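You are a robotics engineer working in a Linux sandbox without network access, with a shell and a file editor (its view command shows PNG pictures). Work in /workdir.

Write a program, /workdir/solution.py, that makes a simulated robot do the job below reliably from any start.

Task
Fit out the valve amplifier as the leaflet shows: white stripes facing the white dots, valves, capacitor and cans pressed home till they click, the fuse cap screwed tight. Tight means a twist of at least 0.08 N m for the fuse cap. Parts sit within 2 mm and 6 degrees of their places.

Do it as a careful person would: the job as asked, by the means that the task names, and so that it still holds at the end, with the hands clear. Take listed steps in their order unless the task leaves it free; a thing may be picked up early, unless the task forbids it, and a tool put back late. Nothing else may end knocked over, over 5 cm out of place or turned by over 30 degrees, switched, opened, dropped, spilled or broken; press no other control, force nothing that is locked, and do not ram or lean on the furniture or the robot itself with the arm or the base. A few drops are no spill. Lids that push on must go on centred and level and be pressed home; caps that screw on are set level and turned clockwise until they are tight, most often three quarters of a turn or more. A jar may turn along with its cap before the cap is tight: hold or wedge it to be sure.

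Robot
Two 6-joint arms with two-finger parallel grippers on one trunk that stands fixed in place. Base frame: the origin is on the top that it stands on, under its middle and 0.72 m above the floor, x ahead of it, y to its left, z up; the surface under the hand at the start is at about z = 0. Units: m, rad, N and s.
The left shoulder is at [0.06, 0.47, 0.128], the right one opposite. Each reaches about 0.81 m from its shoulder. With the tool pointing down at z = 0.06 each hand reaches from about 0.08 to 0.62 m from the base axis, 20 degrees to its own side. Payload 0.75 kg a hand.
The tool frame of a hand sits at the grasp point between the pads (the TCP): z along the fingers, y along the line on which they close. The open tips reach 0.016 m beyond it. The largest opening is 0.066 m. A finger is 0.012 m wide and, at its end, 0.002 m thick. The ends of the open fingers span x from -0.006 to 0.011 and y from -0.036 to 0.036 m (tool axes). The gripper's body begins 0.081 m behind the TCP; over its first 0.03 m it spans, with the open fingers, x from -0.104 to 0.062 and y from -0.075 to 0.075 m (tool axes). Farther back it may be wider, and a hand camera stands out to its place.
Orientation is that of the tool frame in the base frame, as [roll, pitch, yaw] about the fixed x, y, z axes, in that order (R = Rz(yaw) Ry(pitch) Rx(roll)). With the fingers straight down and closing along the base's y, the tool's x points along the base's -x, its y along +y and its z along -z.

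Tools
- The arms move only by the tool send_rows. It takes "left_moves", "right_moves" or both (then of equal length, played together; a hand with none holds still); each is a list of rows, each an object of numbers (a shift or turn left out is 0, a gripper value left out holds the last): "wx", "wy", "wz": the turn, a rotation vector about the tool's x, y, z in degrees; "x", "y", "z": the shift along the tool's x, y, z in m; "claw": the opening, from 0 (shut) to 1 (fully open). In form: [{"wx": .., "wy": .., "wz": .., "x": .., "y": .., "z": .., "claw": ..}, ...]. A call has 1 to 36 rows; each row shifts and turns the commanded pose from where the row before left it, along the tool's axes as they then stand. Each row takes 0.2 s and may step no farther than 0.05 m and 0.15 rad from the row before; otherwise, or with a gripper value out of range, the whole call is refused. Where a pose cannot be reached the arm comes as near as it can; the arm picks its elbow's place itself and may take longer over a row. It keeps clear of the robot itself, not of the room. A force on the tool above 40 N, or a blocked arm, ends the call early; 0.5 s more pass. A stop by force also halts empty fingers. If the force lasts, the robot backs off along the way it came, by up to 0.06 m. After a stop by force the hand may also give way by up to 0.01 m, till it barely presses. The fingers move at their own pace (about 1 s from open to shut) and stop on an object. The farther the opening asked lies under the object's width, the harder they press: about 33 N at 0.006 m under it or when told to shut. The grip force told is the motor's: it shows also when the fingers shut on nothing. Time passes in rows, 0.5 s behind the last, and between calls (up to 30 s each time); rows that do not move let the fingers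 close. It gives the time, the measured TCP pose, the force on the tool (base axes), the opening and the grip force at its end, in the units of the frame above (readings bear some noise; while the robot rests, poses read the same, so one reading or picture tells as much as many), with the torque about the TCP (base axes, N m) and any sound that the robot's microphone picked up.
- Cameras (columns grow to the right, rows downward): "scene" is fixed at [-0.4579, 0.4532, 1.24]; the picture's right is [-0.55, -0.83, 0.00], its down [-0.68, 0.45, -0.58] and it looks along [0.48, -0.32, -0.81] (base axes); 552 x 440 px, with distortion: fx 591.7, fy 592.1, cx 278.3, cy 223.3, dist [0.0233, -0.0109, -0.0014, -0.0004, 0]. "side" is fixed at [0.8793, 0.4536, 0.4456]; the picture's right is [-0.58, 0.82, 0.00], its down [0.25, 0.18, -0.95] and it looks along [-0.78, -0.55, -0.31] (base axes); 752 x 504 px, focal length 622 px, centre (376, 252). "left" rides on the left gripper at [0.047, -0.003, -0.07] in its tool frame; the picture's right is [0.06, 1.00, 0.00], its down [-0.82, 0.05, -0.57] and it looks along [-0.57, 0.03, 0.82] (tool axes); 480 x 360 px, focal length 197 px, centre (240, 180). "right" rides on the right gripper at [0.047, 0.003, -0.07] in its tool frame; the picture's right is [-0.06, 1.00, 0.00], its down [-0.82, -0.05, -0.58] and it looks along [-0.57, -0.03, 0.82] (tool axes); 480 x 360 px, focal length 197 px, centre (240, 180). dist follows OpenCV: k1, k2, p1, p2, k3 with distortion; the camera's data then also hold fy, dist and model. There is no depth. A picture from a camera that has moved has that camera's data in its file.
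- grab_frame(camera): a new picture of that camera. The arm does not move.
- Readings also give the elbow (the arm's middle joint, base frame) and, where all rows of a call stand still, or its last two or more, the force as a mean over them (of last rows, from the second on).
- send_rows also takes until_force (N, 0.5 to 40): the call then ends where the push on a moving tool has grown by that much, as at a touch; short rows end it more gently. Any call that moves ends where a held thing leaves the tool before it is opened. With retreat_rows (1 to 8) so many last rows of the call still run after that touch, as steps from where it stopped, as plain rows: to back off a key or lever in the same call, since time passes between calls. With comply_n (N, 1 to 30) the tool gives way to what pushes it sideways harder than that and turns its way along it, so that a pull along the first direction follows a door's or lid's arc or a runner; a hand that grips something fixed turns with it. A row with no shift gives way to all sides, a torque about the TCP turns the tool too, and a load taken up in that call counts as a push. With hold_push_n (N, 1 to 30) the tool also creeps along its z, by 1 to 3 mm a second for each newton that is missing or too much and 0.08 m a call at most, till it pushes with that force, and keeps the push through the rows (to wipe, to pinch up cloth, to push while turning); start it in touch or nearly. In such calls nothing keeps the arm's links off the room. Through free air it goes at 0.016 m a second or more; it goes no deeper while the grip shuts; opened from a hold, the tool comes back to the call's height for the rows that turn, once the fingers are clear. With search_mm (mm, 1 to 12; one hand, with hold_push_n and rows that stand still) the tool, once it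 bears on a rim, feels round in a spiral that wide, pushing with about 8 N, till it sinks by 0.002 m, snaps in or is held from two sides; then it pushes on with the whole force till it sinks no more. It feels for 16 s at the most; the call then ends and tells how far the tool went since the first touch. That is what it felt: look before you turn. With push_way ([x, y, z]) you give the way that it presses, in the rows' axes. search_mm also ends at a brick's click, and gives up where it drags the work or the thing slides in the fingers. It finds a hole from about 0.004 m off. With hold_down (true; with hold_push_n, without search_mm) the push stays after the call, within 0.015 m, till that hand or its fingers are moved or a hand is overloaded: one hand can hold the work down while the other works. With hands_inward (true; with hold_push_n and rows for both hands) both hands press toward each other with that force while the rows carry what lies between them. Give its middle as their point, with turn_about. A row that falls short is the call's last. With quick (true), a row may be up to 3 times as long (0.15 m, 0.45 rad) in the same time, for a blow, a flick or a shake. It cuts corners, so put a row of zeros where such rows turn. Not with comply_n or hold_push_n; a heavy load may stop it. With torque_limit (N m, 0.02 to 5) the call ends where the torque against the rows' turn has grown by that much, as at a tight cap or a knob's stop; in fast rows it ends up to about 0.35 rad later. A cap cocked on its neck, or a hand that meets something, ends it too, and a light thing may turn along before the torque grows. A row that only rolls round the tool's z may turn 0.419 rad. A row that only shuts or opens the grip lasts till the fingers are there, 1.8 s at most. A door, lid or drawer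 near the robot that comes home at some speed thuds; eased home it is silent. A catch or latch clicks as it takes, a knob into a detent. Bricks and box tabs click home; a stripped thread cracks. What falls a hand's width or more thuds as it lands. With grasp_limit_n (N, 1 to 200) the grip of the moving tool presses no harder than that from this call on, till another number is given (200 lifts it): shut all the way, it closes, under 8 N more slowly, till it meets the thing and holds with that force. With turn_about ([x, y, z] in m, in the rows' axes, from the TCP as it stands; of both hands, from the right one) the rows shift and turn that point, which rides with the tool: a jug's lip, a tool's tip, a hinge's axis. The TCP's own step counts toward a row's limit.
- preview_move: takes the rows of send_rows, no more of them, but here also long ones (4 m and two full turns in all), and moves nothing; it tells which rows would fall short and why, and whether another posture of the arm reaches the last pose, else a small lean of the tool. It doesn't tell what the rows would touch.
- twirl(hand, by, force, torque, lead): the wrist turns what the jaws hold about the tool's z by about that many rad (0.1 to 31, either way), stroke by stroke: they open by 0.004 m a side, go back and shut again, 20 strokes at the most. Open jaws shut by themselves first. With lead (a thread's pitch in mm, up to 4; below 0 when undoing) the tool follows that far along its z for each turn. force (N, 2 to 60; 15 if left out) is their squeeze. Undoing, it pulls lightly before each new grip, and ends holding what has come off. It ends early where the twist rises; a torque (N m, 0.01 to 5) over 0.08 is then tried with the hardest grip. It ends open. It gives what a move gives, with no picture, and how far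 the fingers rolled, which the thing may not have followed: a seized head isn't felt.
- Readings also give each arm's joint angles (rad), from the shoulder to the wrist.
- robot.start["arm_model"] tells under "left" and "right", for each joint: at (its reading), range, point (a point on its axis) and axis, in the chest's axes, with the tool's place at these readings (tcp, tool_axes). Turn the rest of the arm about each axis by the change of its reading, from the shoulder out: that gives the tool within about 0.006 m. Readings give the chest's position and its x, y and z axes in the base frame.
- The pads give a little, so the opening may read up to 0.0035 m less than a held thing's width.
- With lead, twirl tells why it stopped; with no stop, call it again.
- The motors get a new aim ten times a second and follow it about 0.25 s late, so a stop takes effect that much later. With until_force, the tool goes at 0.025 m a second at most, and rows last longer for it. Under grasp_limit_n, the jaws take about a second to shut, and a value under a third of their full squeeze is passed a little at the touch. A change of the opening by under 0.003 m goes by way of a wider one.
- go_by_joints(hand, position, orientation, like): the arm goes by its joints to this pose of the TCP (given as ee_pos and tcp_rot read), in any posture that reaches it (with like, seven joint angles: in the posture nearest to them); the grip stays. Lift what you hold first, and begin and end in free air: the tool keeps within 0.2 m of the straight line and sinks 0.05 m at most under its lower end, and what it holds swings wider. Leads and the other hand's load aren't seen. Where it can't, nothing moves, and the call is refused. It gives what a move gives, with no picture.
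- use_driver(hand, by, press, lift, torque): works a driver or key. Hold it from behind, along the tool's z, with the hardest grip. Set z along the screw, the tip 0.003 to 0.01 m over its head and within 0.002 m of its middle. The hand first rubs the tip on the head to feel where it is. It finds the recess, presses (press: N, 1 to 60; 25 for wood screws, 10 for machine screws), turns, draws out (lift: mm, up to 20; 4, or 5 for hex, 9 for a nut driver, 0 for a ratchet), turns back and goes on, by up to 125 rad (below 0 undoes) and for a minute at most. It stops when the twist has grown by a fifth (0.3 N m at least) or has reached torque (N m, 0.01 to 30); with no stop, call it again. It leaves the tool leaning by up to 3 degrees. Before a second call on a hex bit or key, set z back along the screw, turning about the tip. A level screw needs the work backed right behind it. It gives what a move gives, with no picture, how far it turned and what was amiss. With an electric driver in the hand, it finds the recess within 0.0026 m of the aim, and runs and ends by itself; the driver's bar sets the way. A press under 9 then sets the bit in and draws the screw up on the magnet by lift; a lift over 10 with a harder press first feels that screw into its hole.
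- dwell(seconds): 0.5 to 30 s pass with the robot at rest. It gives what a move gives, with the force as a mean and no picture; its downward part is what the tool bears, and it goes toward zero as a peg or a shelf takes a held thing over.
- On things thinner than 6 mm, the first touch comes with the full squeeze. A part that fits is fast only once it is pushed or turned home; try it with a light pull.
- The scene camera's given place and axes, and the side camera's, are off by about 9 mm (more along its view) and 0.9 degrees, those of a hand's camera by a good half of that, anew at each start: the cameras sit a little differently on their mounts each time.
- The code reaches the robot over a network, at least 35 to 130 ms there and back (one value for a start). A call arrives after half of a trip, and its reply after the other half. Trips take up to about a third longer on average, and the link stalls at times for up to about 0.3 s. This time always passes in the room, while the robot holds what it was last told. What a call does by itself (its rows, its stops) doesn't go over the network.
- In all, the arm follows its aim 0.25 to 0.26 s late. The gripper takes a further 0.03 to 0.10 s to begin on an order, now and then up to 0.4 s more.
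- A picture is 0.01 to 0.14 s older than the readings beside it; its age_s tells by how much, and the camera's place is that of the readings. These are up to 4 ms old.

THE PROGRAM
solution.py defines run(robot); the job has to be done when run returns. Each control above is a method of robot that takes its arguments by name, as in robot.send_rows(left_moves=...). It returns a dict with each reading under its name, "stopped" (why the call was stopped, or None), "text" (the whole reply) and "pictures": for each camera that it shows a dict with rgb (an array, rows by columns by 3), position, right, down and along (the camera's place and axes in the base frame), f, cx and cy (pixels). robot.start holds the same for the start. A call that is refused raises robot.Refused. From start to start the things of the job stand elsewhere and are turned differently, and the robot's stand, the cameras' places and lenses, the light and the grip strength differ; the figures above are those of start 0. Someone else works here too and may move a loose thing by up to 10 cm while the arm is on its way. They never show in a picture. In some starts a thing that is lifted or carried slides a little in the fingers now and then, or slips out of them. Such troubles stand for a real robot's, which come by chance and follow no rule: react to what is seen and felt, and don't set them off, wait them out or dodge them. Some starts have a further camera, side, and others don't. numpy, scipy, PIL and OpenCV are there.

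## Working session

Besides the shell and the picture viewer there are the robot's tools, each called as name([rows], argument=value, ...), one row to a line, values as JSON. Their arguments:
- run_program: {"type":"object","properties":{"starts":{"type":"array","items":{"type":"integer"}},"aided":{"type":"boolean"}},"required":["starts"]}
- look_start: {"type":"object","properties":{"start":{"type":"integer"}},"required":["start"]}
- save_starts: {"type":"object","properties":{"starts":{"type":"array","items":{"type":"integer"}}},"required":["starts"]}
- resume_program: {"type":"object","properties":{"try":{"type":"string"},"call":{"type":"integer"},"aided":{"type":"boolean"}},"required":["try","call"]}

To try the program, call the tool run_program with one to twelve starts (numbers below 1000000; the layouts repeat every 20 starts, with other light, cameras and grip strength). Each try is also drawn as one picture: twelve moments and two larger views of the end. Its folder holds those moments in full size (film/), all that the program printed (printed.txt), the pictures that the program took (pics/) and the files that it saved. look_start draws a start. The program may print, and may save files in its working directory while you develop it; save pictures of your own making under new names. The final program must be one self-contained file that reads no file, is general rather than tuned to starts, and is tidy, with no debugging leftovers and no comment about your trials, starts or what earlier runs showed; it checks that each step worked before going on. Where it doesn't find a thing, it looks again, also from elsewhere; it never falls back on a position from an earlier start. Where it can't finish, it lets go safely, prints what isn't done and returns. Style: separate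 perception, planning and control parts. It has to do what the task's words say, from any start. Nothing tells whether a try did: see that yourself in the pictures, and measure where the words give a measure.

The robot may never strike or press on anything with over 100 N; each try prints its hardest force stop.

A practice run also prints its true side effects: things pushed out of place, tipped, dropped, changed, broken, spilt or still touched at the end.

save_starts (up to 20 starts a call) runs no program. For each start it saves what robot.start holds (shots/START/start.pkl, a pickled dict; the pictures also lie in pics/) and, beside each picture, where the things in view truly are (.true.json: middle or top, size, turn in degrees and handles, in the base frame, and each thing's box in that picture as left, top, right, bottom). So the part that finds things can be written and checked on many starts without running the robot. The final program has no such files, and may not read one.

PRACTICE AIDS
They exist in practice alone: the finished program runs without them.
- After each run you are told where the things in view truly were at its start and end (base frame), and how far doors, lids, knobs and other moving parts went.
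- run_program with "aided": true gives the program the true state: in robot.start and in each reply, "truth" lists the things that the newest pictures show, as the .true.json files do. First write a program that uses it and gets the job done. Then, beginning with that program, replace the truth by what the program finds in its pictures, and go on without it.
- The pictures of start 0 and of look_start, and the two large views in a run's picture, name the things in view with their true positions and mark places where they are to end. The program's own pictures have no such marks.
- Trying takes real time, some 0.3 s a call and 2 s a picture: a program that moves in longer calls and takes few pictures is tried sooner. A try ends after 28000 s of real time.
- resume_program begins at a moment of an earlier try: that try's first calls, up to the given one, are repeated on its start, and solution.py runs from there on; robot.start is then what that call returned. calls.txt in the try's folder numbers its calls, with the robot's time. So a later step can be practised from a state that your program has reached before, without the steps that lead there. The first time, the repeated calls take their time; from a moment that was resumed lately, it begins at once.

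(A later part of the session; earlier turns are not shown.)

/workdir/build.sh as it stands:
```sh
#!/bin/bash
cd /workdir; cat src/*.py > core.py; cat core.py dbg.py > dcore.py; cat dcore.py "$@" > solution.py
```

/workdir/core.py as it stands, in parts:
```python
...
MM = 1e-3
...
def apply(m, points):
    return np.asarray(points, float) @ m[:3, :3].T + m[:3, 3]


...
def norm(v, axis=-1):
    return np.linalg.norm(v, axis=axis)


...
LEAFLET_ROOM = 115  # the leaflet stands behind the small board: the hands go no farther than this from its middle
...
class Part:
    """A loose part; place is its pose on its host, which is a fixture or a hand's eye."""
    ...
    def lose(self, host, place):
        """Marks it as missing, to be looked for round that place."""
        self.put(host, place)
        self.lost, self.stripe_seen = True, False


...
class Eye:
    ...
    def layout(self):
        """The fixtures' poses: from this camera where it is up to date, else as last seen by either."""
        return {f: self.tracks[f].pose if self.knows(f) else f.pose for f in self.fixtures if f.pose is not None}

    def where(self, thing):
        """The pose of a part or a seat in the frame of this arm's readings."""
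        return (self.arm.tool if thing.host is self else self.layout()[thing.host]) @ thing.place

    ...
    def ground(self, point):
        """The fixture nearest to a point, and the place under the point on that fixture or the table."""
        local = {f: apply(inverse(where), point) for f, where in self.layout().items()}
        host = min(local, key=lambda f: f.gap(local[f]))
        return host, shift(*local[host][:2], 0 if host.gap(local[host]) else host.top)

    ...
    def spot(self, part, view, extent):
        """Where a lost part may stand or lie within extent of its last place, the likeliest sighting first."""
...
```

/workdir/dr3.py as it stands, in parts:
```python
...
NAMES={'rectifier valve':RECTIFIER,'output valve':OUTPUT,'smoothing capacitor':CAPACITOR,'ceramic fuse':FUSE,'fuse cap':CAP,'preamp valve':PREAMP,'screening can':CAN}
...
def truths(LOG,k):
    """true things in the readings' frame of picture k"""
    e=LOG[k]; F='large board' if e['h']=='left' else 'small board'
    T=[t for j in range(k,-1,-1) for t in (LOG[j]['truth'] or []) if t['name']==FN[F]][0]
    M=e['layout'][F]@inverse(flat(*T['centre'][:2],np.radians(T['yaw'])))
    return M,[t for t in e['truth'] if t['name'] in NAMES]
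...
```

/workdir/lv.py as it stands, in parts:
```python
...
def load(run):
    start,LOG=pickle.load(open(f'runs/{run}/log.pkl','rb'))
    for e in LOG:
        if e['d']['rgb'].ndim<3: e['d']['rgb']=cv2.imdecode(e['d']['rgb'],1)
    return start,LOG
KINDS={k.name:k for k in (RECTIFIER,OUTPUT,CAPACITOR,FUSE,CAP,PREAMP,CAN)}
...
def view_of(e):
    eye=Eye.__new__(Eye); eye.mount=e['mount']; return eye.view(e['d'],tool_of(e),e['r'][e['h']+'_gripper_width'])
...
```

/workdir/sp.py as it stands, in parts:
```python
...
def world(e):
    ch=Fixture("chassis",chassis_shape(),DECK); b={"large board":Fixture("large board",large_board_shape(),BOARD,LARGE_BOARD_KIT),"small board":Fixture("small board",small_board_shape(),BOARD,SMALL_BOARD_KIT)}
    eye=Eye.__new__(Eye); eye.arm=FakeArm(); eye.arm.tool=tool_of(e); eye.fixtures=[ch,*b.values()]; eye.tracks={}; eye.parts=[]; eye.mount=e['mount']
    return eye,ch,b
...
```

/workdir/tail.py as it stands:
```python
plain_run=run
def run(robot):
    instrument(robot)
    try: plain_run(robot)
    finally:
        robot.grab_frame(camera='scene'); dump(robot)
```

View /workdir/v/a.png

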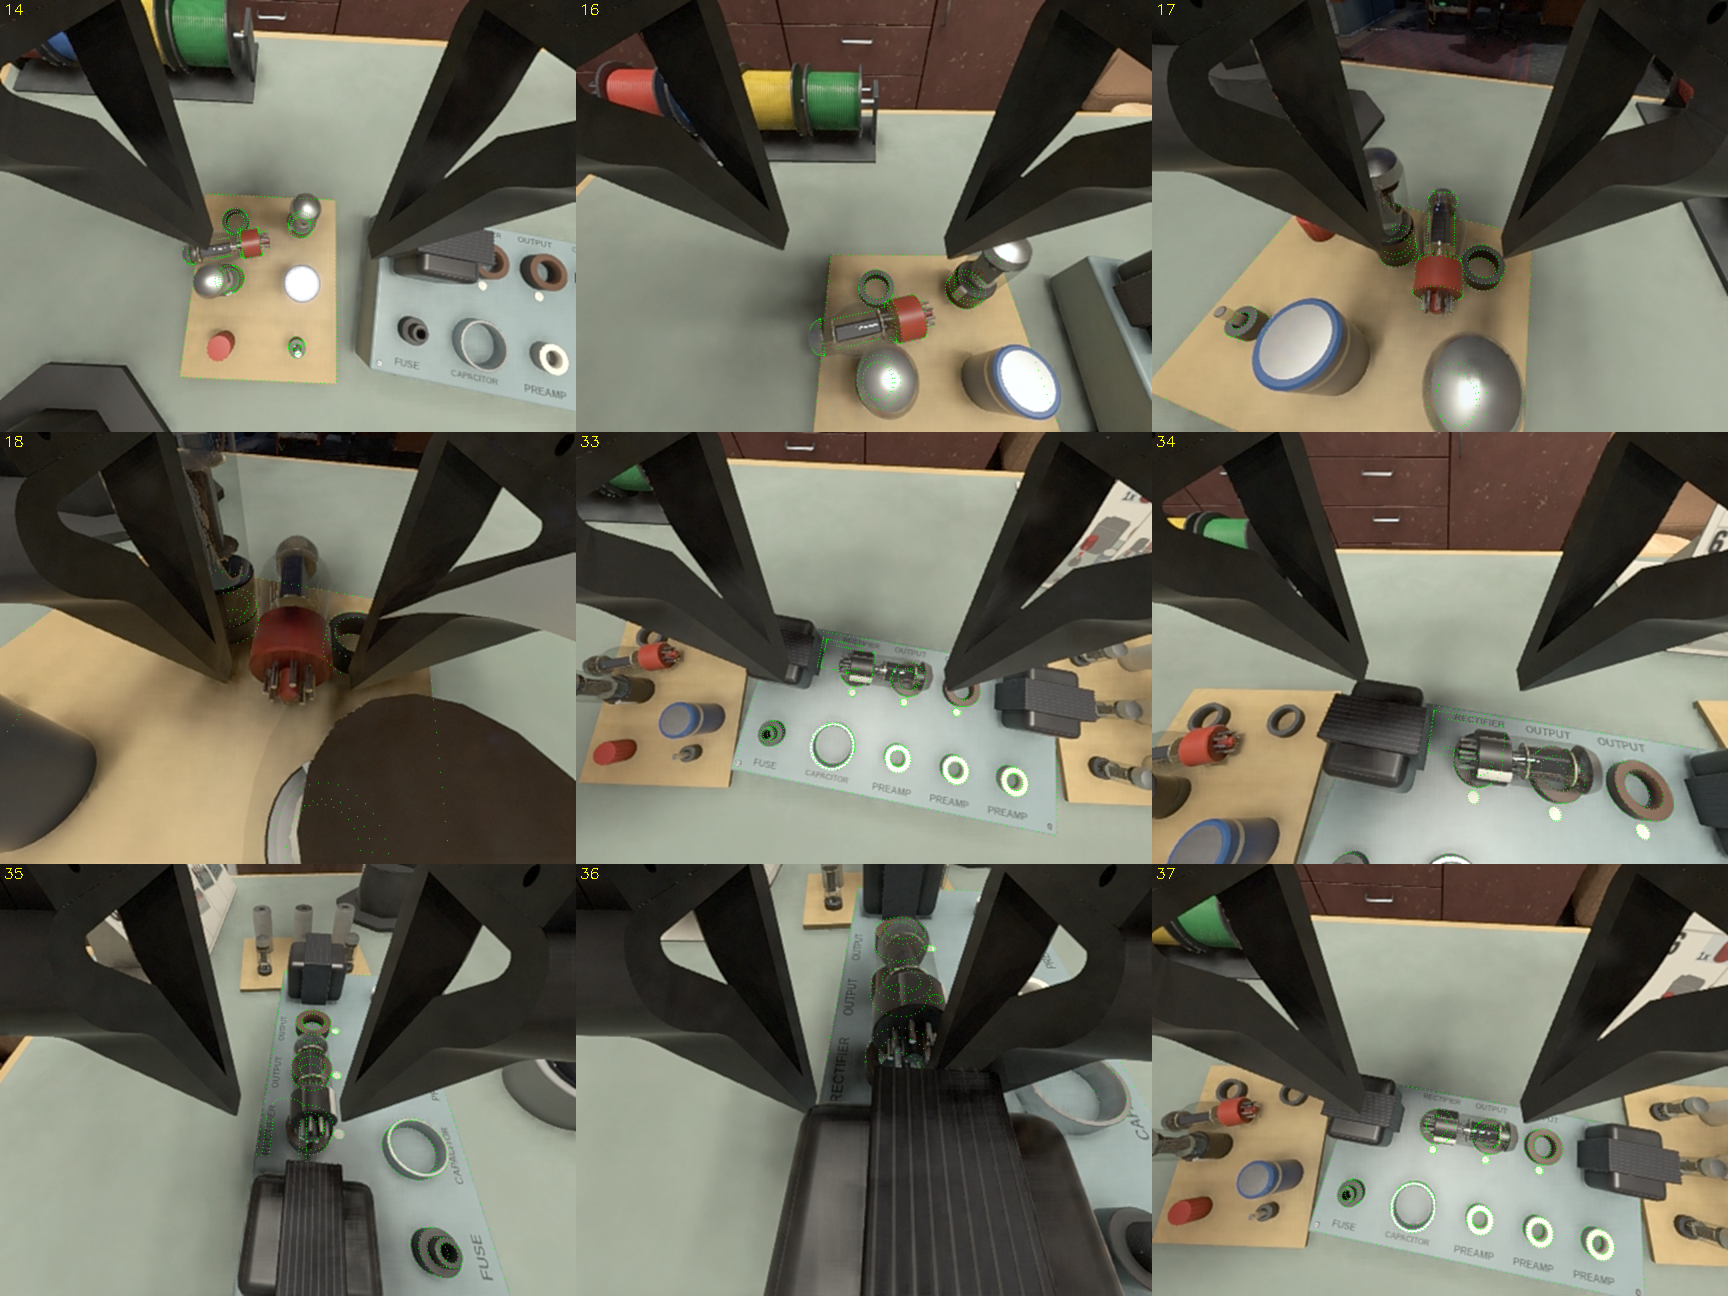

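```bash
cd /workdir && awk '/== t198/,0' runs/035_start14/log.txt | cut -c1-170 | head -40; echo; awk '/== t108/,/== t122/' runs/035_start14/log.txt | cut -c1-170;  awk '/== t145/,/== t175/' runs/035_start14/log.txt | cut -c1-170; cat ly2.py; cat dr5.py
```

```text
== t198 left gather rectifier
  [26] t205 large board 0.68/633 mm [0.3 1.1 0.5] deg [-0.1 -0.2 -0. ]
      rectifier stands 0.58/137 mm [-1.1  1.2  1.4] deg [ 1.5 -2.4 -0. ]
  [27] t209 large board 0.61/308 mm [ 0.1 -0.1  0.2] deg [-0.2  0.1 -0.2]
      rectifier stands 0.61/118 mm [-0.9  0.3 -0.3] deg [0.2 0.2 0. ]
        T rectifier valve [0.288, 0.316, 0.076] yaw -7.0 tilt 87 (49 mm)
      rectifier held 0.48/101 mm [ 0.5  0.3 -0.7] deg [-0.  -0.4 -0. ]
      rectifier held 0.47/100 mm [-11.7   0.4  -0.5] deg [-0.  -0.4  0.1]
== t218 left offer None
        T rectifier valve [0.257, 0.234, 0.189] yaw 30.0 tilt 82 (143 mm)
      rectifier held 0.51/101 mm [-0.1  0.  -0. ] deg [-0.  0. -0.]
      rectifier held 0.48/102 mm [-11.8   0.1   0.5] deg [ 0.  -0.5  0. ]
== t222 right accept rectifier
      rectifier stands 0.00/0 mm [ 0.  0. -0.] deg [-0. -0.  0.]
TROUBLE t228 the rectifier doesn't show in the other hand
== t228 right back_off None
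== t233 left recover None
== t235 left offer None
      rectifier held 0.49/101 mm [-0.2 -0.1 -0.2] deg [ 0.  -0.1 -0. ]
      rectifier held 0.50/102 mm [-11.7   0.    0.6] deg [ 0.  -0.5  0. ]
== t236 right accept rectifier
      rectifier stands 0.00/0 mm [ 0.  0. -0.] deg [0. 0. 0.]
TROUBLE t242 the rectifier doesn't show in the other hand
== t242 right back_off None
== t247 left recover None
== t249 left lay_down None
        T rectifier valve [0.263, 0.234, 0.188] yaw 32.0 tilt 82 (6 mm)

== t108 left gather rectifier
      GRASP 1 room 9
  [16] t115 large board 0.71/591 mm [0.3 0.  0.9] deg [-0.3 -0.3 -0.3]
      rectifier stands 0.65/138 mm [ 1.   0.7 -0.7] deg [ 0.7 -1.9 -0. ]
  [17] t119 large board 0.00/0 mm [0. 0. 0.] deg [0. 0. 0.]
      rectifier stands 0.00/0 mm [-0.  0. -0.] deg [-0. -0.  0.]
TROUBLE t119 the rectifier isn't where it was
== t119 left recover None
== t122 left search rectifier
== t145 left gather rectifier
      GRASP 1 room 10
  [21] t152 large board 0.72/597 mm [-0.2  0.1  0.6] deg [-0.2 -0.2 -0.3]
      rectifier stands 0.70/138 mm [ 1.9  0.6 -0.1] deg [ 0.4 -2.4 -0. ]
  [22] t156 large board 0.75/52 mm [ 0.1  0.5 -0.4] deg [ 0.  0. -0.]
      rectifier stands 0.67/35 mm [-0.5 -1.4 -0.1] deg [-0.6  0.6 -0. ]
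   ! t171 left stopped in row 5 (left hand): the held thing left the tool heard: None F [1.9, -0.6, 1.4] Tz -0.02 w 0.0 p [0.3132, 0.293, 0.0792]
TROUBLE t171 stopped in row 5 (left hand): the held thing left the tool; the commanded pose is now the measured one
== t171 left recover None
== t175 left search rectifier
import sys,glob,copy
from dr3 import *
from sp import world
def cases():
    for run in sorted(glob.glob('runs/033*')):
        start,LOG=load(run[5:])
        for k,e in enumerate(LOG):
            if 'drop' not in e: continue
            M,ts=truths(LOG,k); v=view_of(e); kind=KINDS[e['drop']]
            v.changed=v.picture.changes(Picture(LOG[e['old']]['d']))
            eye,ch,b=world(e); F={f.name:f for f in eye.fixtures}; F['small board'].room=LEAFLET_ROOM*MM
            for f in eye.fixtures: f.parts=[]; f.pose=e['layout'][f.name]
            for n,h,p in e['standing']:
                q=Part(KINDS[n],F[h],(0,0,0)); q.place=p
            part=Part(kind,ch,(0,0,0)); part.lose(*eye.ground(e['last']))
            known=[eye.where(q)[:2,3] for f in eye.fixtures for q in f.parts if not q.lost]
            cs=[(apply(M,t['centre']),t['tilt']) for t in ts if NAMES[t['name']] is kind]
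            cs=[c for c in cs if min(norm(c[0][:2]-q) for q in known)>0.012] if known else cs
            other=[apply(M,t['centre']) for t in ts if NAMES[t['name']] is not kind]
            other=[c for c in other if min(norm(c[:2]-q) for q in known)>0.012]
            yield run[14:],k,v,eye,part,cs,other
if __name__=='__main__':
    for i,(run,k,v,eye,part,cs,other) in enumerate(cases()):
        if i%2!=int(sys.argv[1]): continue
        kind=part.kind; t=time.time()
        vis=[c for c in cs if v.picture.shows(v.picture.project(apply(inverse(v.camera),c[0])))]
        R=eye.spot(part,v,0.22)
        good=[any(norm((r.middle-c[0])[:2])<0.012 and r.fallen==(c[1]>30) for c in cs) for r in R]
        far=[r for r in R if all(norm((r.middle-c)[:2])>0.045 for c in other+[c[0] for c in cs])]
        fmt=lambda r:'%s%4.1f %.2f'%('SL'[r.fallen],r.evidence,r.support)
        print('%2s %2d %-12s tilts %-9s'%(run,k,kind.name,[c[1] for c in vis]),'rank',good.index(True) if any(good) else '-',fmt(R[good.index(True)]) if any(good) else ' '*10,'| other',fmt(R[good.index(False)]) if not all(good) else ' '*10,'| phantom',fmt(far[0]) if far else ' '*10,'%.0fs'%(time.time()-t))
def run(robot):
    instrument(robot)
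    try:
        job=Job(robot); rng=np.random.default_rng(int(abs(robot.start['left_ee_pos'][0])*1e4))
        for h in job.hands: job.use(h).survey()
        right,left=job.hands; P=job.parts
        r=[p for p in P if p.kind is PREAMP]; c=[p for p in P if p.kind is CAN]
        order=[(left,P[0]),(left,P[1]),(left,P[3]),(left,P[4]),(left,P[5]),(right,r[0]),(right,c[0])]
        for hand,p in order:
            job.use(hand)
            try:
                hand.pick(p)
                seat=[s for s in job.seats if s.kind is p.kind][0]
                a,b=route(hand.eye,hand.arm.tool,hand.seating(seat,0.04))[:2]
                u=max(rng.uniform(-0.3,0.8),0); b=shift(*(b-a)[:3,3]*u)@a
                hand.arm.move(a,b); at=hand.arm.tool[:3,3].copy(); foot=hand.eye.where(p)[:3,3]
                hand.arm.send([{'claw':(p.kind.width+6*MM)/OPENING}]); p.lose(*hand.eye.ground(at))
                log('DROP',p.kind.name,np.round(foot,3),round(u,2))
                hand.recover()
                for shot in sorted(hand.album,key=lambda shot: norm(shot.tool[:3,3]-at-(0.03,0,0)))[:2]:
                    hand.travel(shot.tool,shot.opening); hand.arm.settle(shot.tool,2*MM,3*MM,3); view=hand.eye.look()
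                    for f in hand.chassis,hand.board: hand.eye.follow(f,view)
                    old=[k for k,e in enumerate(LOG) if e['d'].get('age_s')==shot.data.get('age_s') and np.allclose(e['d']['position'],shot.data['position'])][0]
                    LOG[-1].update(old=old,drop=p.kind.name,last=foot,layout={f.name:w for f,w in hand.eye.layout().items()},standing=[(q.kind.name,q.host.name,q.place) for q in P if not q.lost],tool=view.tool)
                log('HEARD',hand.arm.sounds); hand.arm.sounds.clear()
            except Trouble as t:
                print(p.kind.name,t); hand.recover()
                if hand.load: job.withdraw()
        job.withdraw()
    finally:
        robot.grab_frame(camera='scene'); dump(robot)
```

```bash
cd /workdir && python3 lv.py 035_start14 16 17 21 22 26 27 28 29 30 -c 3 -s 1.1; python3 - <<'E'
from lv import *
s,L=load('035_start14')
for k in range(25,33):
    e=L[k]; h=e['h']; print(k,h,e['tag'],e['r'][h+'_ee_pos'],e['r'][h+'_tcp_rot'],e['r'][h+'_joint angles'])
print(s['arm_model']['left']['range'])
E
```

```text
25 left search [0.2873, 0.3176, 0.152] [3.105, -0.012, 3.136] [0.607, -0.223, 0.0, 2.072, -0.023, 1.325, 0.607]
26 left gather [0.2927, 0.2886, 0.1097] [-3.125, 0.054, -1.478] [0.696, -0.108, 0.0, 2.103, -0.054, 1.173, 2.379]
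27 left gather [0.2906, 0.2905, 0.0371] [3.14, 0.105, -1.509] [0.71, 0.047, 0.0, 2.206, -0.087, 0.963, 2.395]
28 left gather [0.2927, 0.289, 0.0853] [3.136, 0.105, -1.511] [0.709, -0.04, 0.0, 2.121, -0.079, 1.138, 2.374]
29 left offer [0.2827, 0.2174, 0.1939] [2.918, 0.18, -0.822] [0.726, 0.054, 0.0, 1.648, 0.206, 1.639, 3.06]
30 right accept [0.2104, 0.0443, 0.2621] [3.016, 0.96, 2.754] [1.588, 0.911, 0.0, 0.279, -1.054, 1.983, 1.468]
31 left offer [0.284, 0.2171, 0.1948] [2.915, 0.178, -0.819] [0.723, 0.056, 0.0, 1.641, 0.209, 1.641, 3.06]
32 right accept [0.2104, 0.045, 0.2628] [3.009, 0.957, 2.756] [1.588, 0.908, 0.0, 0.283, -1.049, 1.977, 1.47]
[[-3.05433, 3.05433], [-1.81514, 1.22173], [0.0, 0.0], [0.03491, 3.10669], [-3.05433, 3.05433], [-1.8326, 2.19911], [-3.05433, 3.05433]]
```

View /workdir/v/a.png

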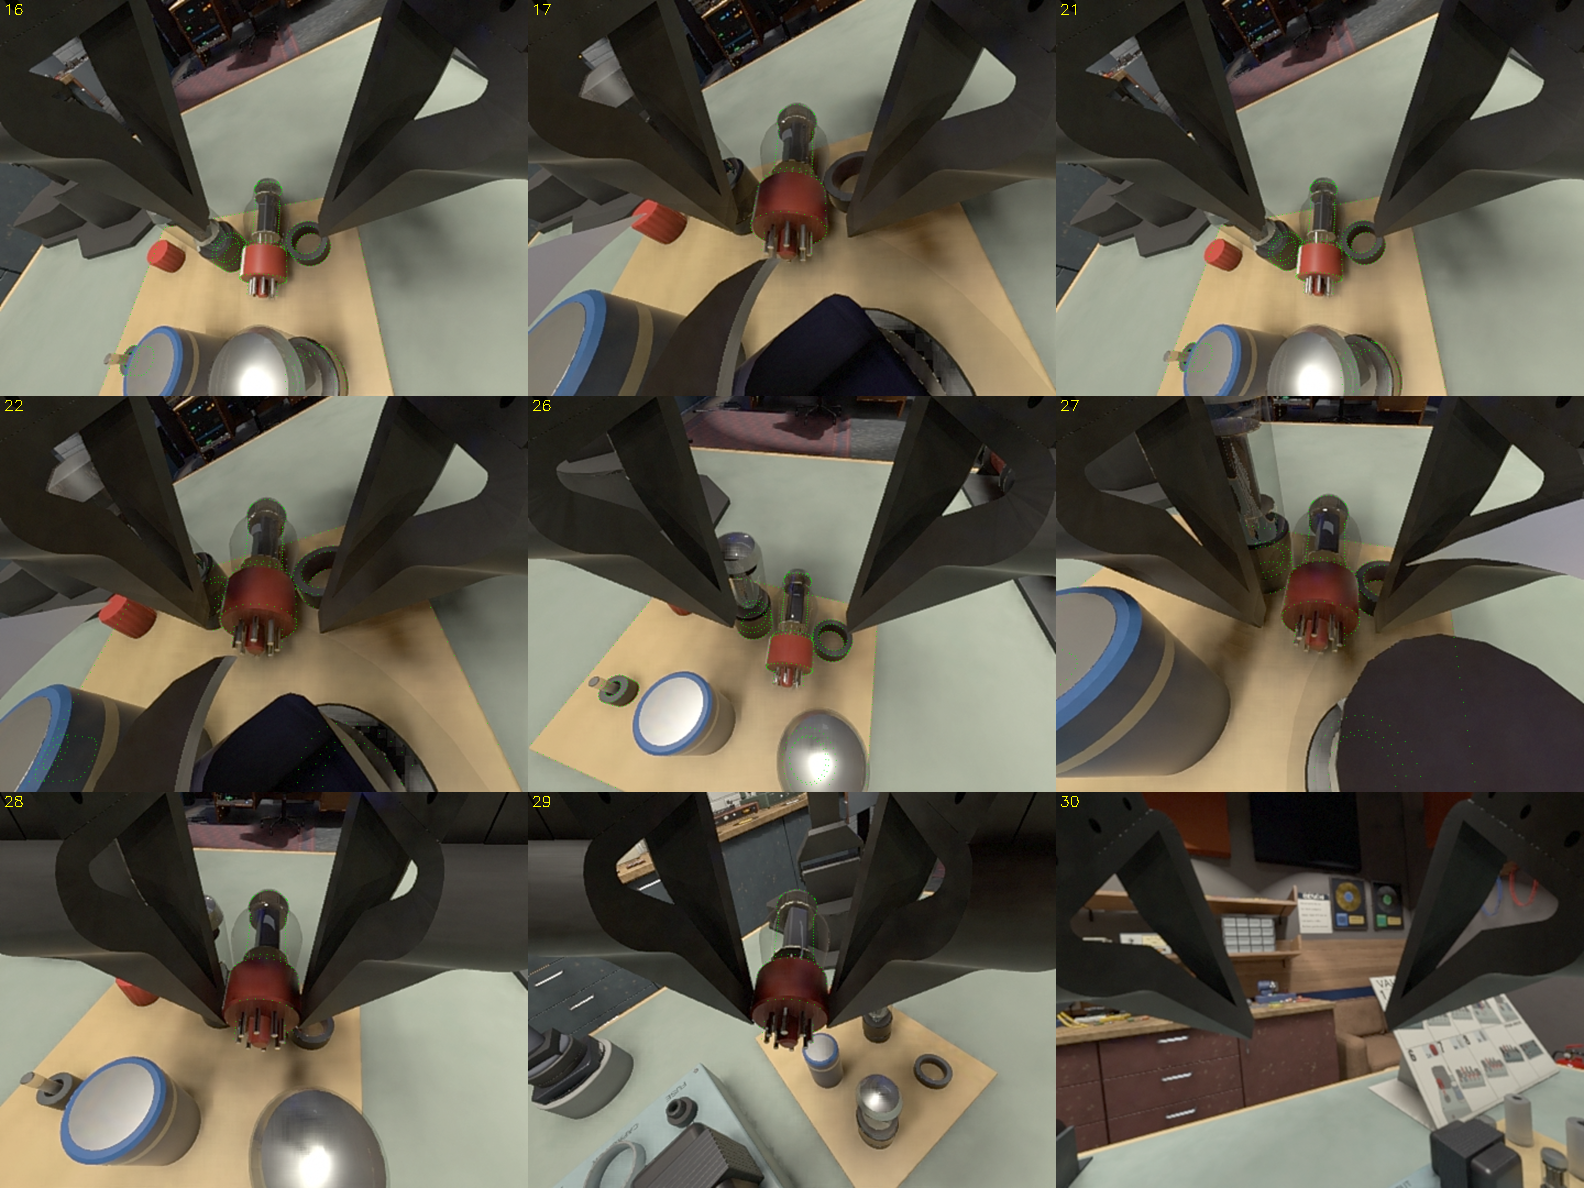

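```bash
cd /workdir && cat dr3.py | head -30; grep -n "def world" -A14 sp.py; cat > ly3.py <<'E'
import sys,glob
from dr3 import *
from sp import world
def scene(e):
    eye,ch,b=world(e); F={f.name:f for f in eye.fixtures}; F['small board'].room=LEAFLET_ROOM*MM
    for f in eye.fixtures: f.parts=[]; f.pose=e['layout'].get(f.name)
    for n,h,p in e['standing']:
        q=Part(KINDS[n],F[h],(0,0,0)); q.place=p
    part=Part(KINDS[e['spot']],ch,(0,0,0)); part.lose(*eye.ground(e['last'][:3,3]))
    return eye,part
def cases(pat,ext=0.01):
    for run in sorted(sum([glob.glob('runs/'+p) for p in pat],[])):
        start,LOG=load(run[5:])
        for k,e in enumerate(LOG):
            if abs(e.get('extent',0)-ext)>1e-4 or 'layout' not in e: continue
            try: M,ts=truths(LOG,k)
            except Exception as x: continue
            kind=KINDS[e['spot']]; eye,part=scene(e)
            known=[eye.where(q)[:2,3] for f in eye.fixtures for q in f.parts if not q.lost and q.kind is kind]
            cs=[(apply(M,t['centre']),t['tilt']) for t in ts if NAMES[t['name']] is kind]
            cs=[c for c in cs if not known or min(norm(c[0][:2]-q) for q in known)>0.012]
            c=min(cs,key=lambda c:norm((c[0]-e['last'][:3,3])[:2])) if cs else None
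            yield run[5:],k,e,eye,part,c
if __name__=='__main__':
    for i,(run,k,e,eye,part,c) in enumerate(cases(['034*','035*'])):
        if i%2!=int(sys.argv[1]): continue
        d=norm((c[0]-e['last'][:3,3])[:2]) if c else 9
        R=eye.spot(part,view_of(e),0.01)
        s=' | '.join('%s ev%3.0f sup %.2f err %s ax %s'%('SL'[r.fallen],r.evidence,r.support,np.round((r.middle-c[0])*1e3).astype(int) if c and d<0.04 else '',np.round((eye.layout()[r.host]@r.place)[:2,2],1)) for r in R[:2])
        print('%-11s %3d %-12s'%(run,k,part.kind.name),'d%3.0f z%3.0f tilt %3d'%(d*1e3,c[0][2]*1e3,c[1]) if c and d<0.04 else ' '*18,s,flush=True)
E
./build.sh instr.py tail.py; (python3 ly3.py 0 > /tmp/a0 2>&1 & python3 ly3.py 1 > /tmp/a1 2>&1; wait); sort -k1,1 -k2,2n /tmp/a0 /tmp/a1 | cut -c1-190
```

```text
import sys,glob
from lv import *
NAMES={'rectifier valve':RECTIFIER,'output valve':OUTPUT,'smoothing capacitor':CAPACITOR,'ceramic fuse':FUSE,'fuse cap':CAP,'preamp valve':PREAMP,'screening can':CAN}
FN={'chassis':'amplifier chassis','large board':'large valve board','small board':'small valve board'}
def truths(LOG,k):
    """true things in the readings' frame of picture k"""
    e=LOG[k]; F='large board' if e['h']=='left' else 'small board'
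    T=[t for j in range(k,-1,-1) for t in (LOG[j]['truth'] or []) if t['name']==FN[F]][0]
    M=e['layout'][F]@inverse(flat(*T['centre'][:2],np.radians(T['yaw'])))
    return M,[t for t in e['truth'] if t['name'] in NAMES]
def poses(M,t):
    kind=NAMES[t['name']]
    return [M@shift(*t['centre'])@turn(z=np.radians(t['yaw']+s))@turn(y=np.radians(t['tilt']))@shift(z=-kind.height/2) for s in (90,-90)]
if __name__=='__main__':
  ims=[]
  for run in sorted(glob.glob('runs/030*')):
    start,LOG=load(run[5:]); seen=set()
    for k,e in enumerate(LOG):
        if 'drop' not in e: continue
        M,ts=truths(LOG,k); v=view_of(e)
        for t in ts:
            key=(t['name'],round(t['centre'][0],2),round(t['centre'][1],2))
            if t['tilt']>20 and key not in seen and NAMES[t['name']].name==e['drop']:
                c=v.picture.project(apply(inverse(v.camera),apply(M,t['centre'])))
                if not v.picture.shows(c) or (c<40).any() or c[0]>440 or c[1]>320: continue
                seen.add(key); x,y=np.rint(c).astype(int)
                im=cv2.resize(((v.picture.rgb[y-40:y+40,x-40:x+40,::-1]/255.)**.75*255).astype(np.uint8),None,fx=3,fy=3,interpolation=cv2.INTER_CUBIC)[::-1,::-1].copy()
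                cv2.putText(im,'%s %d t%d'%(run[14:],k,t['tilt']),(3,14),0,0.5,(0,255,255),1); ims.append(im)
  while len(ims)%6: ims.append(ims[0]*0)
  cv2.imwrite('v/a.png',np.vstack([np.hstack(ims[i:i+6]) for i in range(0,len(ims),6)]))
4:def world(e):
5-    ch=Fixture("chassis",chassis_shape(),DECK); b={"large board":Fixture("large board",large_board_shape(),BOARD,LARGE_BOARD_KIT),"small board":Fixture("small board",small_board_shape(),BOARD,SMALL_BOARD_KIT)}
6-    eye=Eye.__new__(Eye); eye.arm=FakeArm(); eye.arm.tool=tool_of(e); eye.fixtures=[ch,*b.values()]; eye.tracks={}; eye.parts=[]; eye.mount=e['mount']
7-    return eye,ch,b
8-if __name__=='__main__':
9-  R=collections.defaultdict(list)
10-  for f in sorted(glob.glob('runs/019*/log.pkl'))[:int(sys.argv[1])]:
11-    start,LOG=load(f.split('/')[1]); cpose={}
12-    for k,e in enumerate(LOG[:14]):
13-        if e.get('F')=='chassis': cpose[e['h']]=e['track']
14-        if e['tag'] is None and e.get('F','chassis')!='chassis':
15-            eye,ch,b=world(e); B=b[e['F']]; B.pose=e['track']; ch.pose=cpose[e['h']]; v=view_of(e)
16-            kinds=set()
17-            for p in list(B.parts):
18-                if p.kind in kinds: continue
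034_start1   13 rectifier    d  1 z 59 tilt   0 S ev  9 sup 0.61 err [ 1  0 -1] ax [-0. -0.]
034_start1   24 output valve                    
034_start1   26 output valve d 30 z 15 tilt  92 
034_start1   27 output valve                    
034_start1   29 output valve                    
034_start1   31 output valve                    L ev 13 sup 0.54 err  ax [-0.1  1. ] | L ev  7 sup 0.55 err  ax [-0.  1.]
034_start1   34 output valve d  6 z 15 tilt  92 L ev 40 sup 0.60 err [-4 -3  1] ax [-0.6 -0.8]
034_start1   54 capacitor                       
034_start1   56 capacitor    d  0 z 26 tilt  90 L ev 38 sup 0.69 err [-1  0  3] ax [-0.3  1. ] | L ev 21 sup 0.55 err [-1  0  2] ax [ 0.3 -1. ]
034_start1   61 capacitor    d  3 z 17 tilt  90 L ev 32 sup 0.63 err [-2 -1  0] ax [ 0.2 -1. ] | L ev 20 sup 0.52 err [-1 -1 -1] ax [-0.2  1. ]
034_start1   81 fuse         d 24 z 12 tilt  90 L ev  6 sup 0.60 err [-10  21   0] ax [-1.   0.2] | L ev  4 sup 0.51 err [-10  22   0] ax [ 1.  -0.2]
034_start12  13 rectifier                       
034_start12  15 rectifier    d  1 z 30 tilt  93 L ev 13 sup 0.54 err [  4 -15   1] ax [ 0.9 -0.4] | L ev 12 sup 0.45 err [ 9  0 -1] ax [ 0.9 -0.5]
034_start12  16 rectifier    d 11 z 30 tilt  93 L ev 15 sup 0.46 err [ 8  0 -4] ax [-0.8  0.7] | L ev 10 sup 0.46 err [-5 -7  0] ax [-0.7  0.7]
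034_start12  18 rectifier    d 22 z 30 tilt  93 
034_start12  20 rectifier    d 22 z 30 tilt  93 
034_start12  21 rectifier    d 14 z 30 tilt  93 L ev 30 sup 0.61 err [ 1 -1  0] ax [-0.8  0.6] | L ev 11 sup 0.47 err [-14  -9  -1] ax [-0.5  0.8]
034_start12  44 output valve d  2 z 58 tilt   0 S ev  8 sup 0.59 err [ 3 -1 -1] ax [-0. -0.]
034_start12  55 capacitor    d  5 z 40 tilt   0 S ev 61 sup 0.81 err [0 0 0] ax [-0.  0.]
034_start12  66 fuse                            L ev  2 sup 0.46 err  ax [-0.9  0.4]
034_start12  69 fuse                            S ev  7 sup 0.61 err  ax [-0.  0.] | L ev  4 sup 0.51 err  ax [-1.   0.1]
034_start12  73 fuse                            S ev  8 sup 0.75 err  ax [0. 0.]
034_start2   13 rectifier                       
034_start2   15 rectifier                       
034_start2   16 rectifier                       
034_start2   18 rectifier    d  1 z 29 tilt  87 L ev 32 sup 0.56 err [0 0 1] ax [0.1 1. ] | L ev 19 sup 0.50 err [13  2  0] ax [-0.3  1. ]
034_start2   52 output valve d  1 z 57 tilt   0 S ev  9 sup 0.69 err [ 0  1 -2] ax [0. 0.]
034_start2   73 capacitor    d  2 z 40 tilt   0 S ev 59 sup 0.77 err [0 0 0] ax [-0.  0.]
034_start2   83 fuse         d 32 z 14 tilt  90 
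034_start2   85 fuse         d  1 z 13 tilt  90 L ev 10 sup 0.61 err [1 0 0] ax [-0.9  0.3] | L ev 10 sup 0.60 err [1 0 0] ax [ 0.9 -0.3]
034_start7   14 rectifier    d  1 z 20 tilt  87 L ev 35 sup 0.59 err [1 1 0] ax [ 0.9 -0.4]
034_start7   53 output valve                    
034_start7   55 output valve d  3 z 19 tilt  92 L ev 38 sup 0.58 err [ 2  6 -2] ax [-0.3 -1. ]
034_start7   93 capacitor                       
034_start7   95 capacitor    d  1 z 28 tilt  90 L ev 33 sup 0.62 err [0 0 0] ax [-0.4  0.9] | L ev 19 sup 0.52 err [0 0 0] ax [ 0.4 -0.9]
034_start7  116 fuse         d  3 z 73 tilt   0 S ev 14 sup 0.70 err [0 2 0] ax [ 0. -0.] | L ev  6 sup 0.56 err [ -3  -2 -13] ax [-1.  0.]
035_start14  13 rectifier    d 31 z 27 tilt  87 
035_start14  15 rectifier    d  0 z 28 tilt  87 L ev 39 sup 0.65 err [0 0 1] ax [0.1 1. ] | L ev 17 sup 0.49 err [-3  0  3] ax [0.2 1. ]
035_start14  18 rectifier    d 31 z 27 tilt  87 
035_start14  20 rectifier    d  0 z 28 tilt  87 L ev 37 sup 0.62 err [0 0 1] ax [0.1 1. ] | L ev 14 sup 0.50 err [-3  9  1] ax [0.9 0.5]
035_start14  23 rectifier    d 33 z 27 tilt  87 
035_start14  25 rectifier    d  2 z 27 tilt  87 L ev 24 sup 0.57 err [ 0 -2 -3] ax [-0.1  1. ] | S ev  8 sup 0.48 err [-5 -4 31] ax [0. 0.]
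035_start18  13 rectifier    d 33 z 29 tilt  87 
035_start18  15 rectifier    d  1 z 28 tilt  87 L ev 18 sup 0.51 err [ 3  0 -1] ax [-0.2  1. ] | S ev  7 sup 0.48 err [-5 10 31] ax [0. 0.]
035_start18  16 rectifier    d 14 z 28 tilt  87 L ev 30 sup 0.61 err [ 0 -1  0] ax [-0.3  1. ] | L ev 27 sup 0.58 err [ 0 -1 -1] ax [-0.3  1. ]
035_start18  34 output valve                    L ev 21 sup 0.58 err  ax [-0.1 -1. ] | L ev  9 sup 0.51 err  ax [-0. -1.]
035_start18  49 fuse         d  5 z 74 tilt   0 S ev 12 sup 0.82 err [-3  1  0] ax [-0. -0.] | L ev  8 sup 0.66 err [ 10   2 -13] ax [-1.  0.]
035_start18  51 fuse                            L ev 22 sup 0.91 err  ax [-0.1 -1. ] | L ev 22 sup 0.91 err  ax [0.1 1. ]
035_start5   13 rectifier                       
035_start5   15 rectifier    d 14 z 64 tilt  17 L ev 13 sup 0.54 err [  9 -15 -39] ax [0.4 0.9] | S ev 12 sup 0.48 err [-2  2 -9] ax [-0. -0.]
035_start5   17 rectifier    d 11 z 63 tilt  17 
035_start5   18 rectifier    d 22 z 63 tilt  17 L ev 10 sup 0.49 err [  4 -15 -38] ax [-0.1 -1. ] | L ev  8 sup 0.46 err [-16 -14 -40] ax [-0.7 -0.8]
035_start5   20 rectifier    d  2 z 62 tilt  17 S ev 14 sup 0.50 err [ 5  5 -9] ax [-0. -0.]
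035_start5   21 rectifier    d 20 z 62 tilt  17 L ev 16 sup 0.56 err [ -2 -23 -37] ax [-0.5 -0.9] | L ev  9 sup 0.50 err [-23 -13 -38] ax [-0.9 -0.4]
035_start5   23 rectifier    d 17 z 63 tilt  17 L ev 21 sup 0.68 err [ 17 -19 -42] ax [-0.4  0.9] | L ev 11 sup 0.49 err [  5  -5 -40] ax [-0.7 -0.7]
035_start5   28 rectifier    d 14 z 30 tilt  87 L ev 41 sup 0.65 err [0 1 1] ax [ 0.2 -1. ] | L ev 18 sup 0.52 err [ 6  2 -1] ax [-0.2  1. ]
035_start5   50 output valve d 27 z 28 tilt  91 
035_start5   51 output valve d 40 z 29 tilt  91 L ev 14 sup 0.47 err [ 31 -27   2] ax [ 0.1 -1. ] | L ev  8 sup 0.47 err [ 13 -17   0] ax [-0.1 -1. ]
035_start5   53 output valve d 28 z 28 tilt  91 L ev 21 sup 0.52 err [ 1 24  0] ax [-0. -1.] | L ev 14 sup 0.46 err [11 21  1] ax [-0.2 -1. ]
035_start5   64 fuse         d  0 z 28 tilt   0 L ev  4 sup 0.51 err [ -1   5 -13] ax [0.8 0.6]
035_start5   66 fuse                            L ev  8 sup 0.57 err  ax [1.  0.2] | S ev  8 sup 0.68 err  ax [ 0. -0.]
035_start5   67 fuse                            L ev  7 sup 0.78 err  ax [-1.   0.2] | S ev  7 sup 0.63 err  ax [-0.  0.]
035_start5   69 fuse                            L ev 10 sup 0.77 err  ax [-0.3 -0.9] | S ev 10 sup 0.62 err  ax [-0. -0.]
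035_start5   71 fuse                            L ev  6 sup 0.60 err  ax [-0.  1.] | L ev  6 sup 0.60 err  ax [ 0. -1.]
035_start5   73 fuse                            L ev  7 sup 0.54 err  ax [ 1. -0.] | L ev  7 sup 0.54 err  ax [ 0.2 -1. ]
035_start5   75 fuse                            L ev  2 sup 0.49 err  ax [-0.6  0.8]
035_start5   76 fuse                            L ev  9 sup 0.58 err  ax [-1.  0.] | L ev  9 sup 0.58 err  ax [0.1 1. ]
035_start5   83 fuse         d  0 z 28 tilt   0 S ev  7 sup 0.67 err [-10   8   0] ax [-0. -0.] | L ev  4 sup 0.47 err [  3  12 -13] ax [-0.9 -0.3]
035_start5   85 fuse                            L ev  7 sup 0.64 err  ax [0.2 1. ] | L ev  6 sup 0.60 err  ax [-0.2 -1. ]
035_start5   87 fuse                            L ev 11 sup 0.62 err  ax [ 1. -0.] | L ev  9 sup 0.71 err  ax [-0.3 -1. ]
035_start5   88 fuse                            L ev  6 sup 0.55 err  ax [ 0.5 -0.9]
035_start5   92 fuse                            L ev  7 sup 0.55 err  ax [-0.  1.] | L ev  7 sup 0.54 err  ax [ 0. -1.]
035_start5   93 fuse                            L ev  5 sup 0.50 err  ax [-1.  -0.1] | S ev  4 sup 0.49 err  ax [ 0. -0.]
035_start5   96 fuse                            L ev  7 sup 0.72 err  ax [-0.1  1. ] | L ev  7 sup 0.72 err  ax [ 0.1 -1. ]
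035_start5  100 fuse                            L ev  6 sup 0.62 err  ax [-0.3 -1. ] | L ev  6 sup 0.62 err  ax [0.4 0.9]
035_start7   12 rectifier    d  1 z 60 tilt   0 S ev 14 sup 0.76 err [ 1  1 -1] ax [-0. -0.]
035_start7   17 rectifier    d  2 z 19 tilt  87 L ev 42 sup 0.60 err [-1  0  0] ax [1.  0.1]
035_start7   44 output valve                    
035_start7   46 output valve d  7 z 19 tilt  92 L ev 32 sup 0.54 err [ 2  5 -2] ax [-0. -1.]
035_start7   71 fuse         d 27 z 13 tilt  90 L ev  6 sup 0.65 err [-2 30  0] ax [1.  0.2] | L ev  5 sup 0.53 err [-3 32  0] ax [-1.  -0.2]
035_start7   73 fuse         d  1 z 13 tilt  90 L ev  8 sup 0.66 err [-9  8  0] ax [ 0. -1.] | L ev  8 sup 0.55 err [1 1 0] ax [-1.  -0.2]
035_start7   78 fuse         d  2 z 13 tilt  90 L ev 10 sup 0.60 err [0 1 0] ax [-1.  -0.2] | L ev 10 sup 0.60 err [0 1 0] ax [1.  0.2]
035_start9   13 rectifier                       
035_start9   15 rectifier    d  0 z 20 tilt  96 L ev 29 sup 0.53 err [ 0 -1 -4] ax [0.6 0.8]
035_start9   35 output valve                    L ev 11 sup 0.45 err  ax [-0.9 -0.4]
035_start9   37 output valve d  4 z 21 tilt 102 L ev 39 sup 0.62 err [  1  -3 -10] ax [0.9 0.3] | L ev 19 sup 0.47 err [17  9 -4] ax [-0.9 -0.3]
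035_start9   61 fuse         d 26 z 10 tilt  90 S ev  5 sup 0.58 err [30 18 13] ax [-0. -0.] | L ev  5 sup 0.49 err [26 27  0] ax [-1.  -0.1]
035_start9   63 fuse         d  2 z 10 tilt  90 L ev  7 sup 0.66 err [12  8  0] ax [0.6 0.8] | L ev  7 sup 0.52 err [-10  13   0] ax [ 1. -0.]
035_start9   65 fuse                            L ev 17 sup 0.84 err  ax [-0.1  1. ] | L ev 17 sup 0.84 err  ax [ 0.1 -1. ]
```

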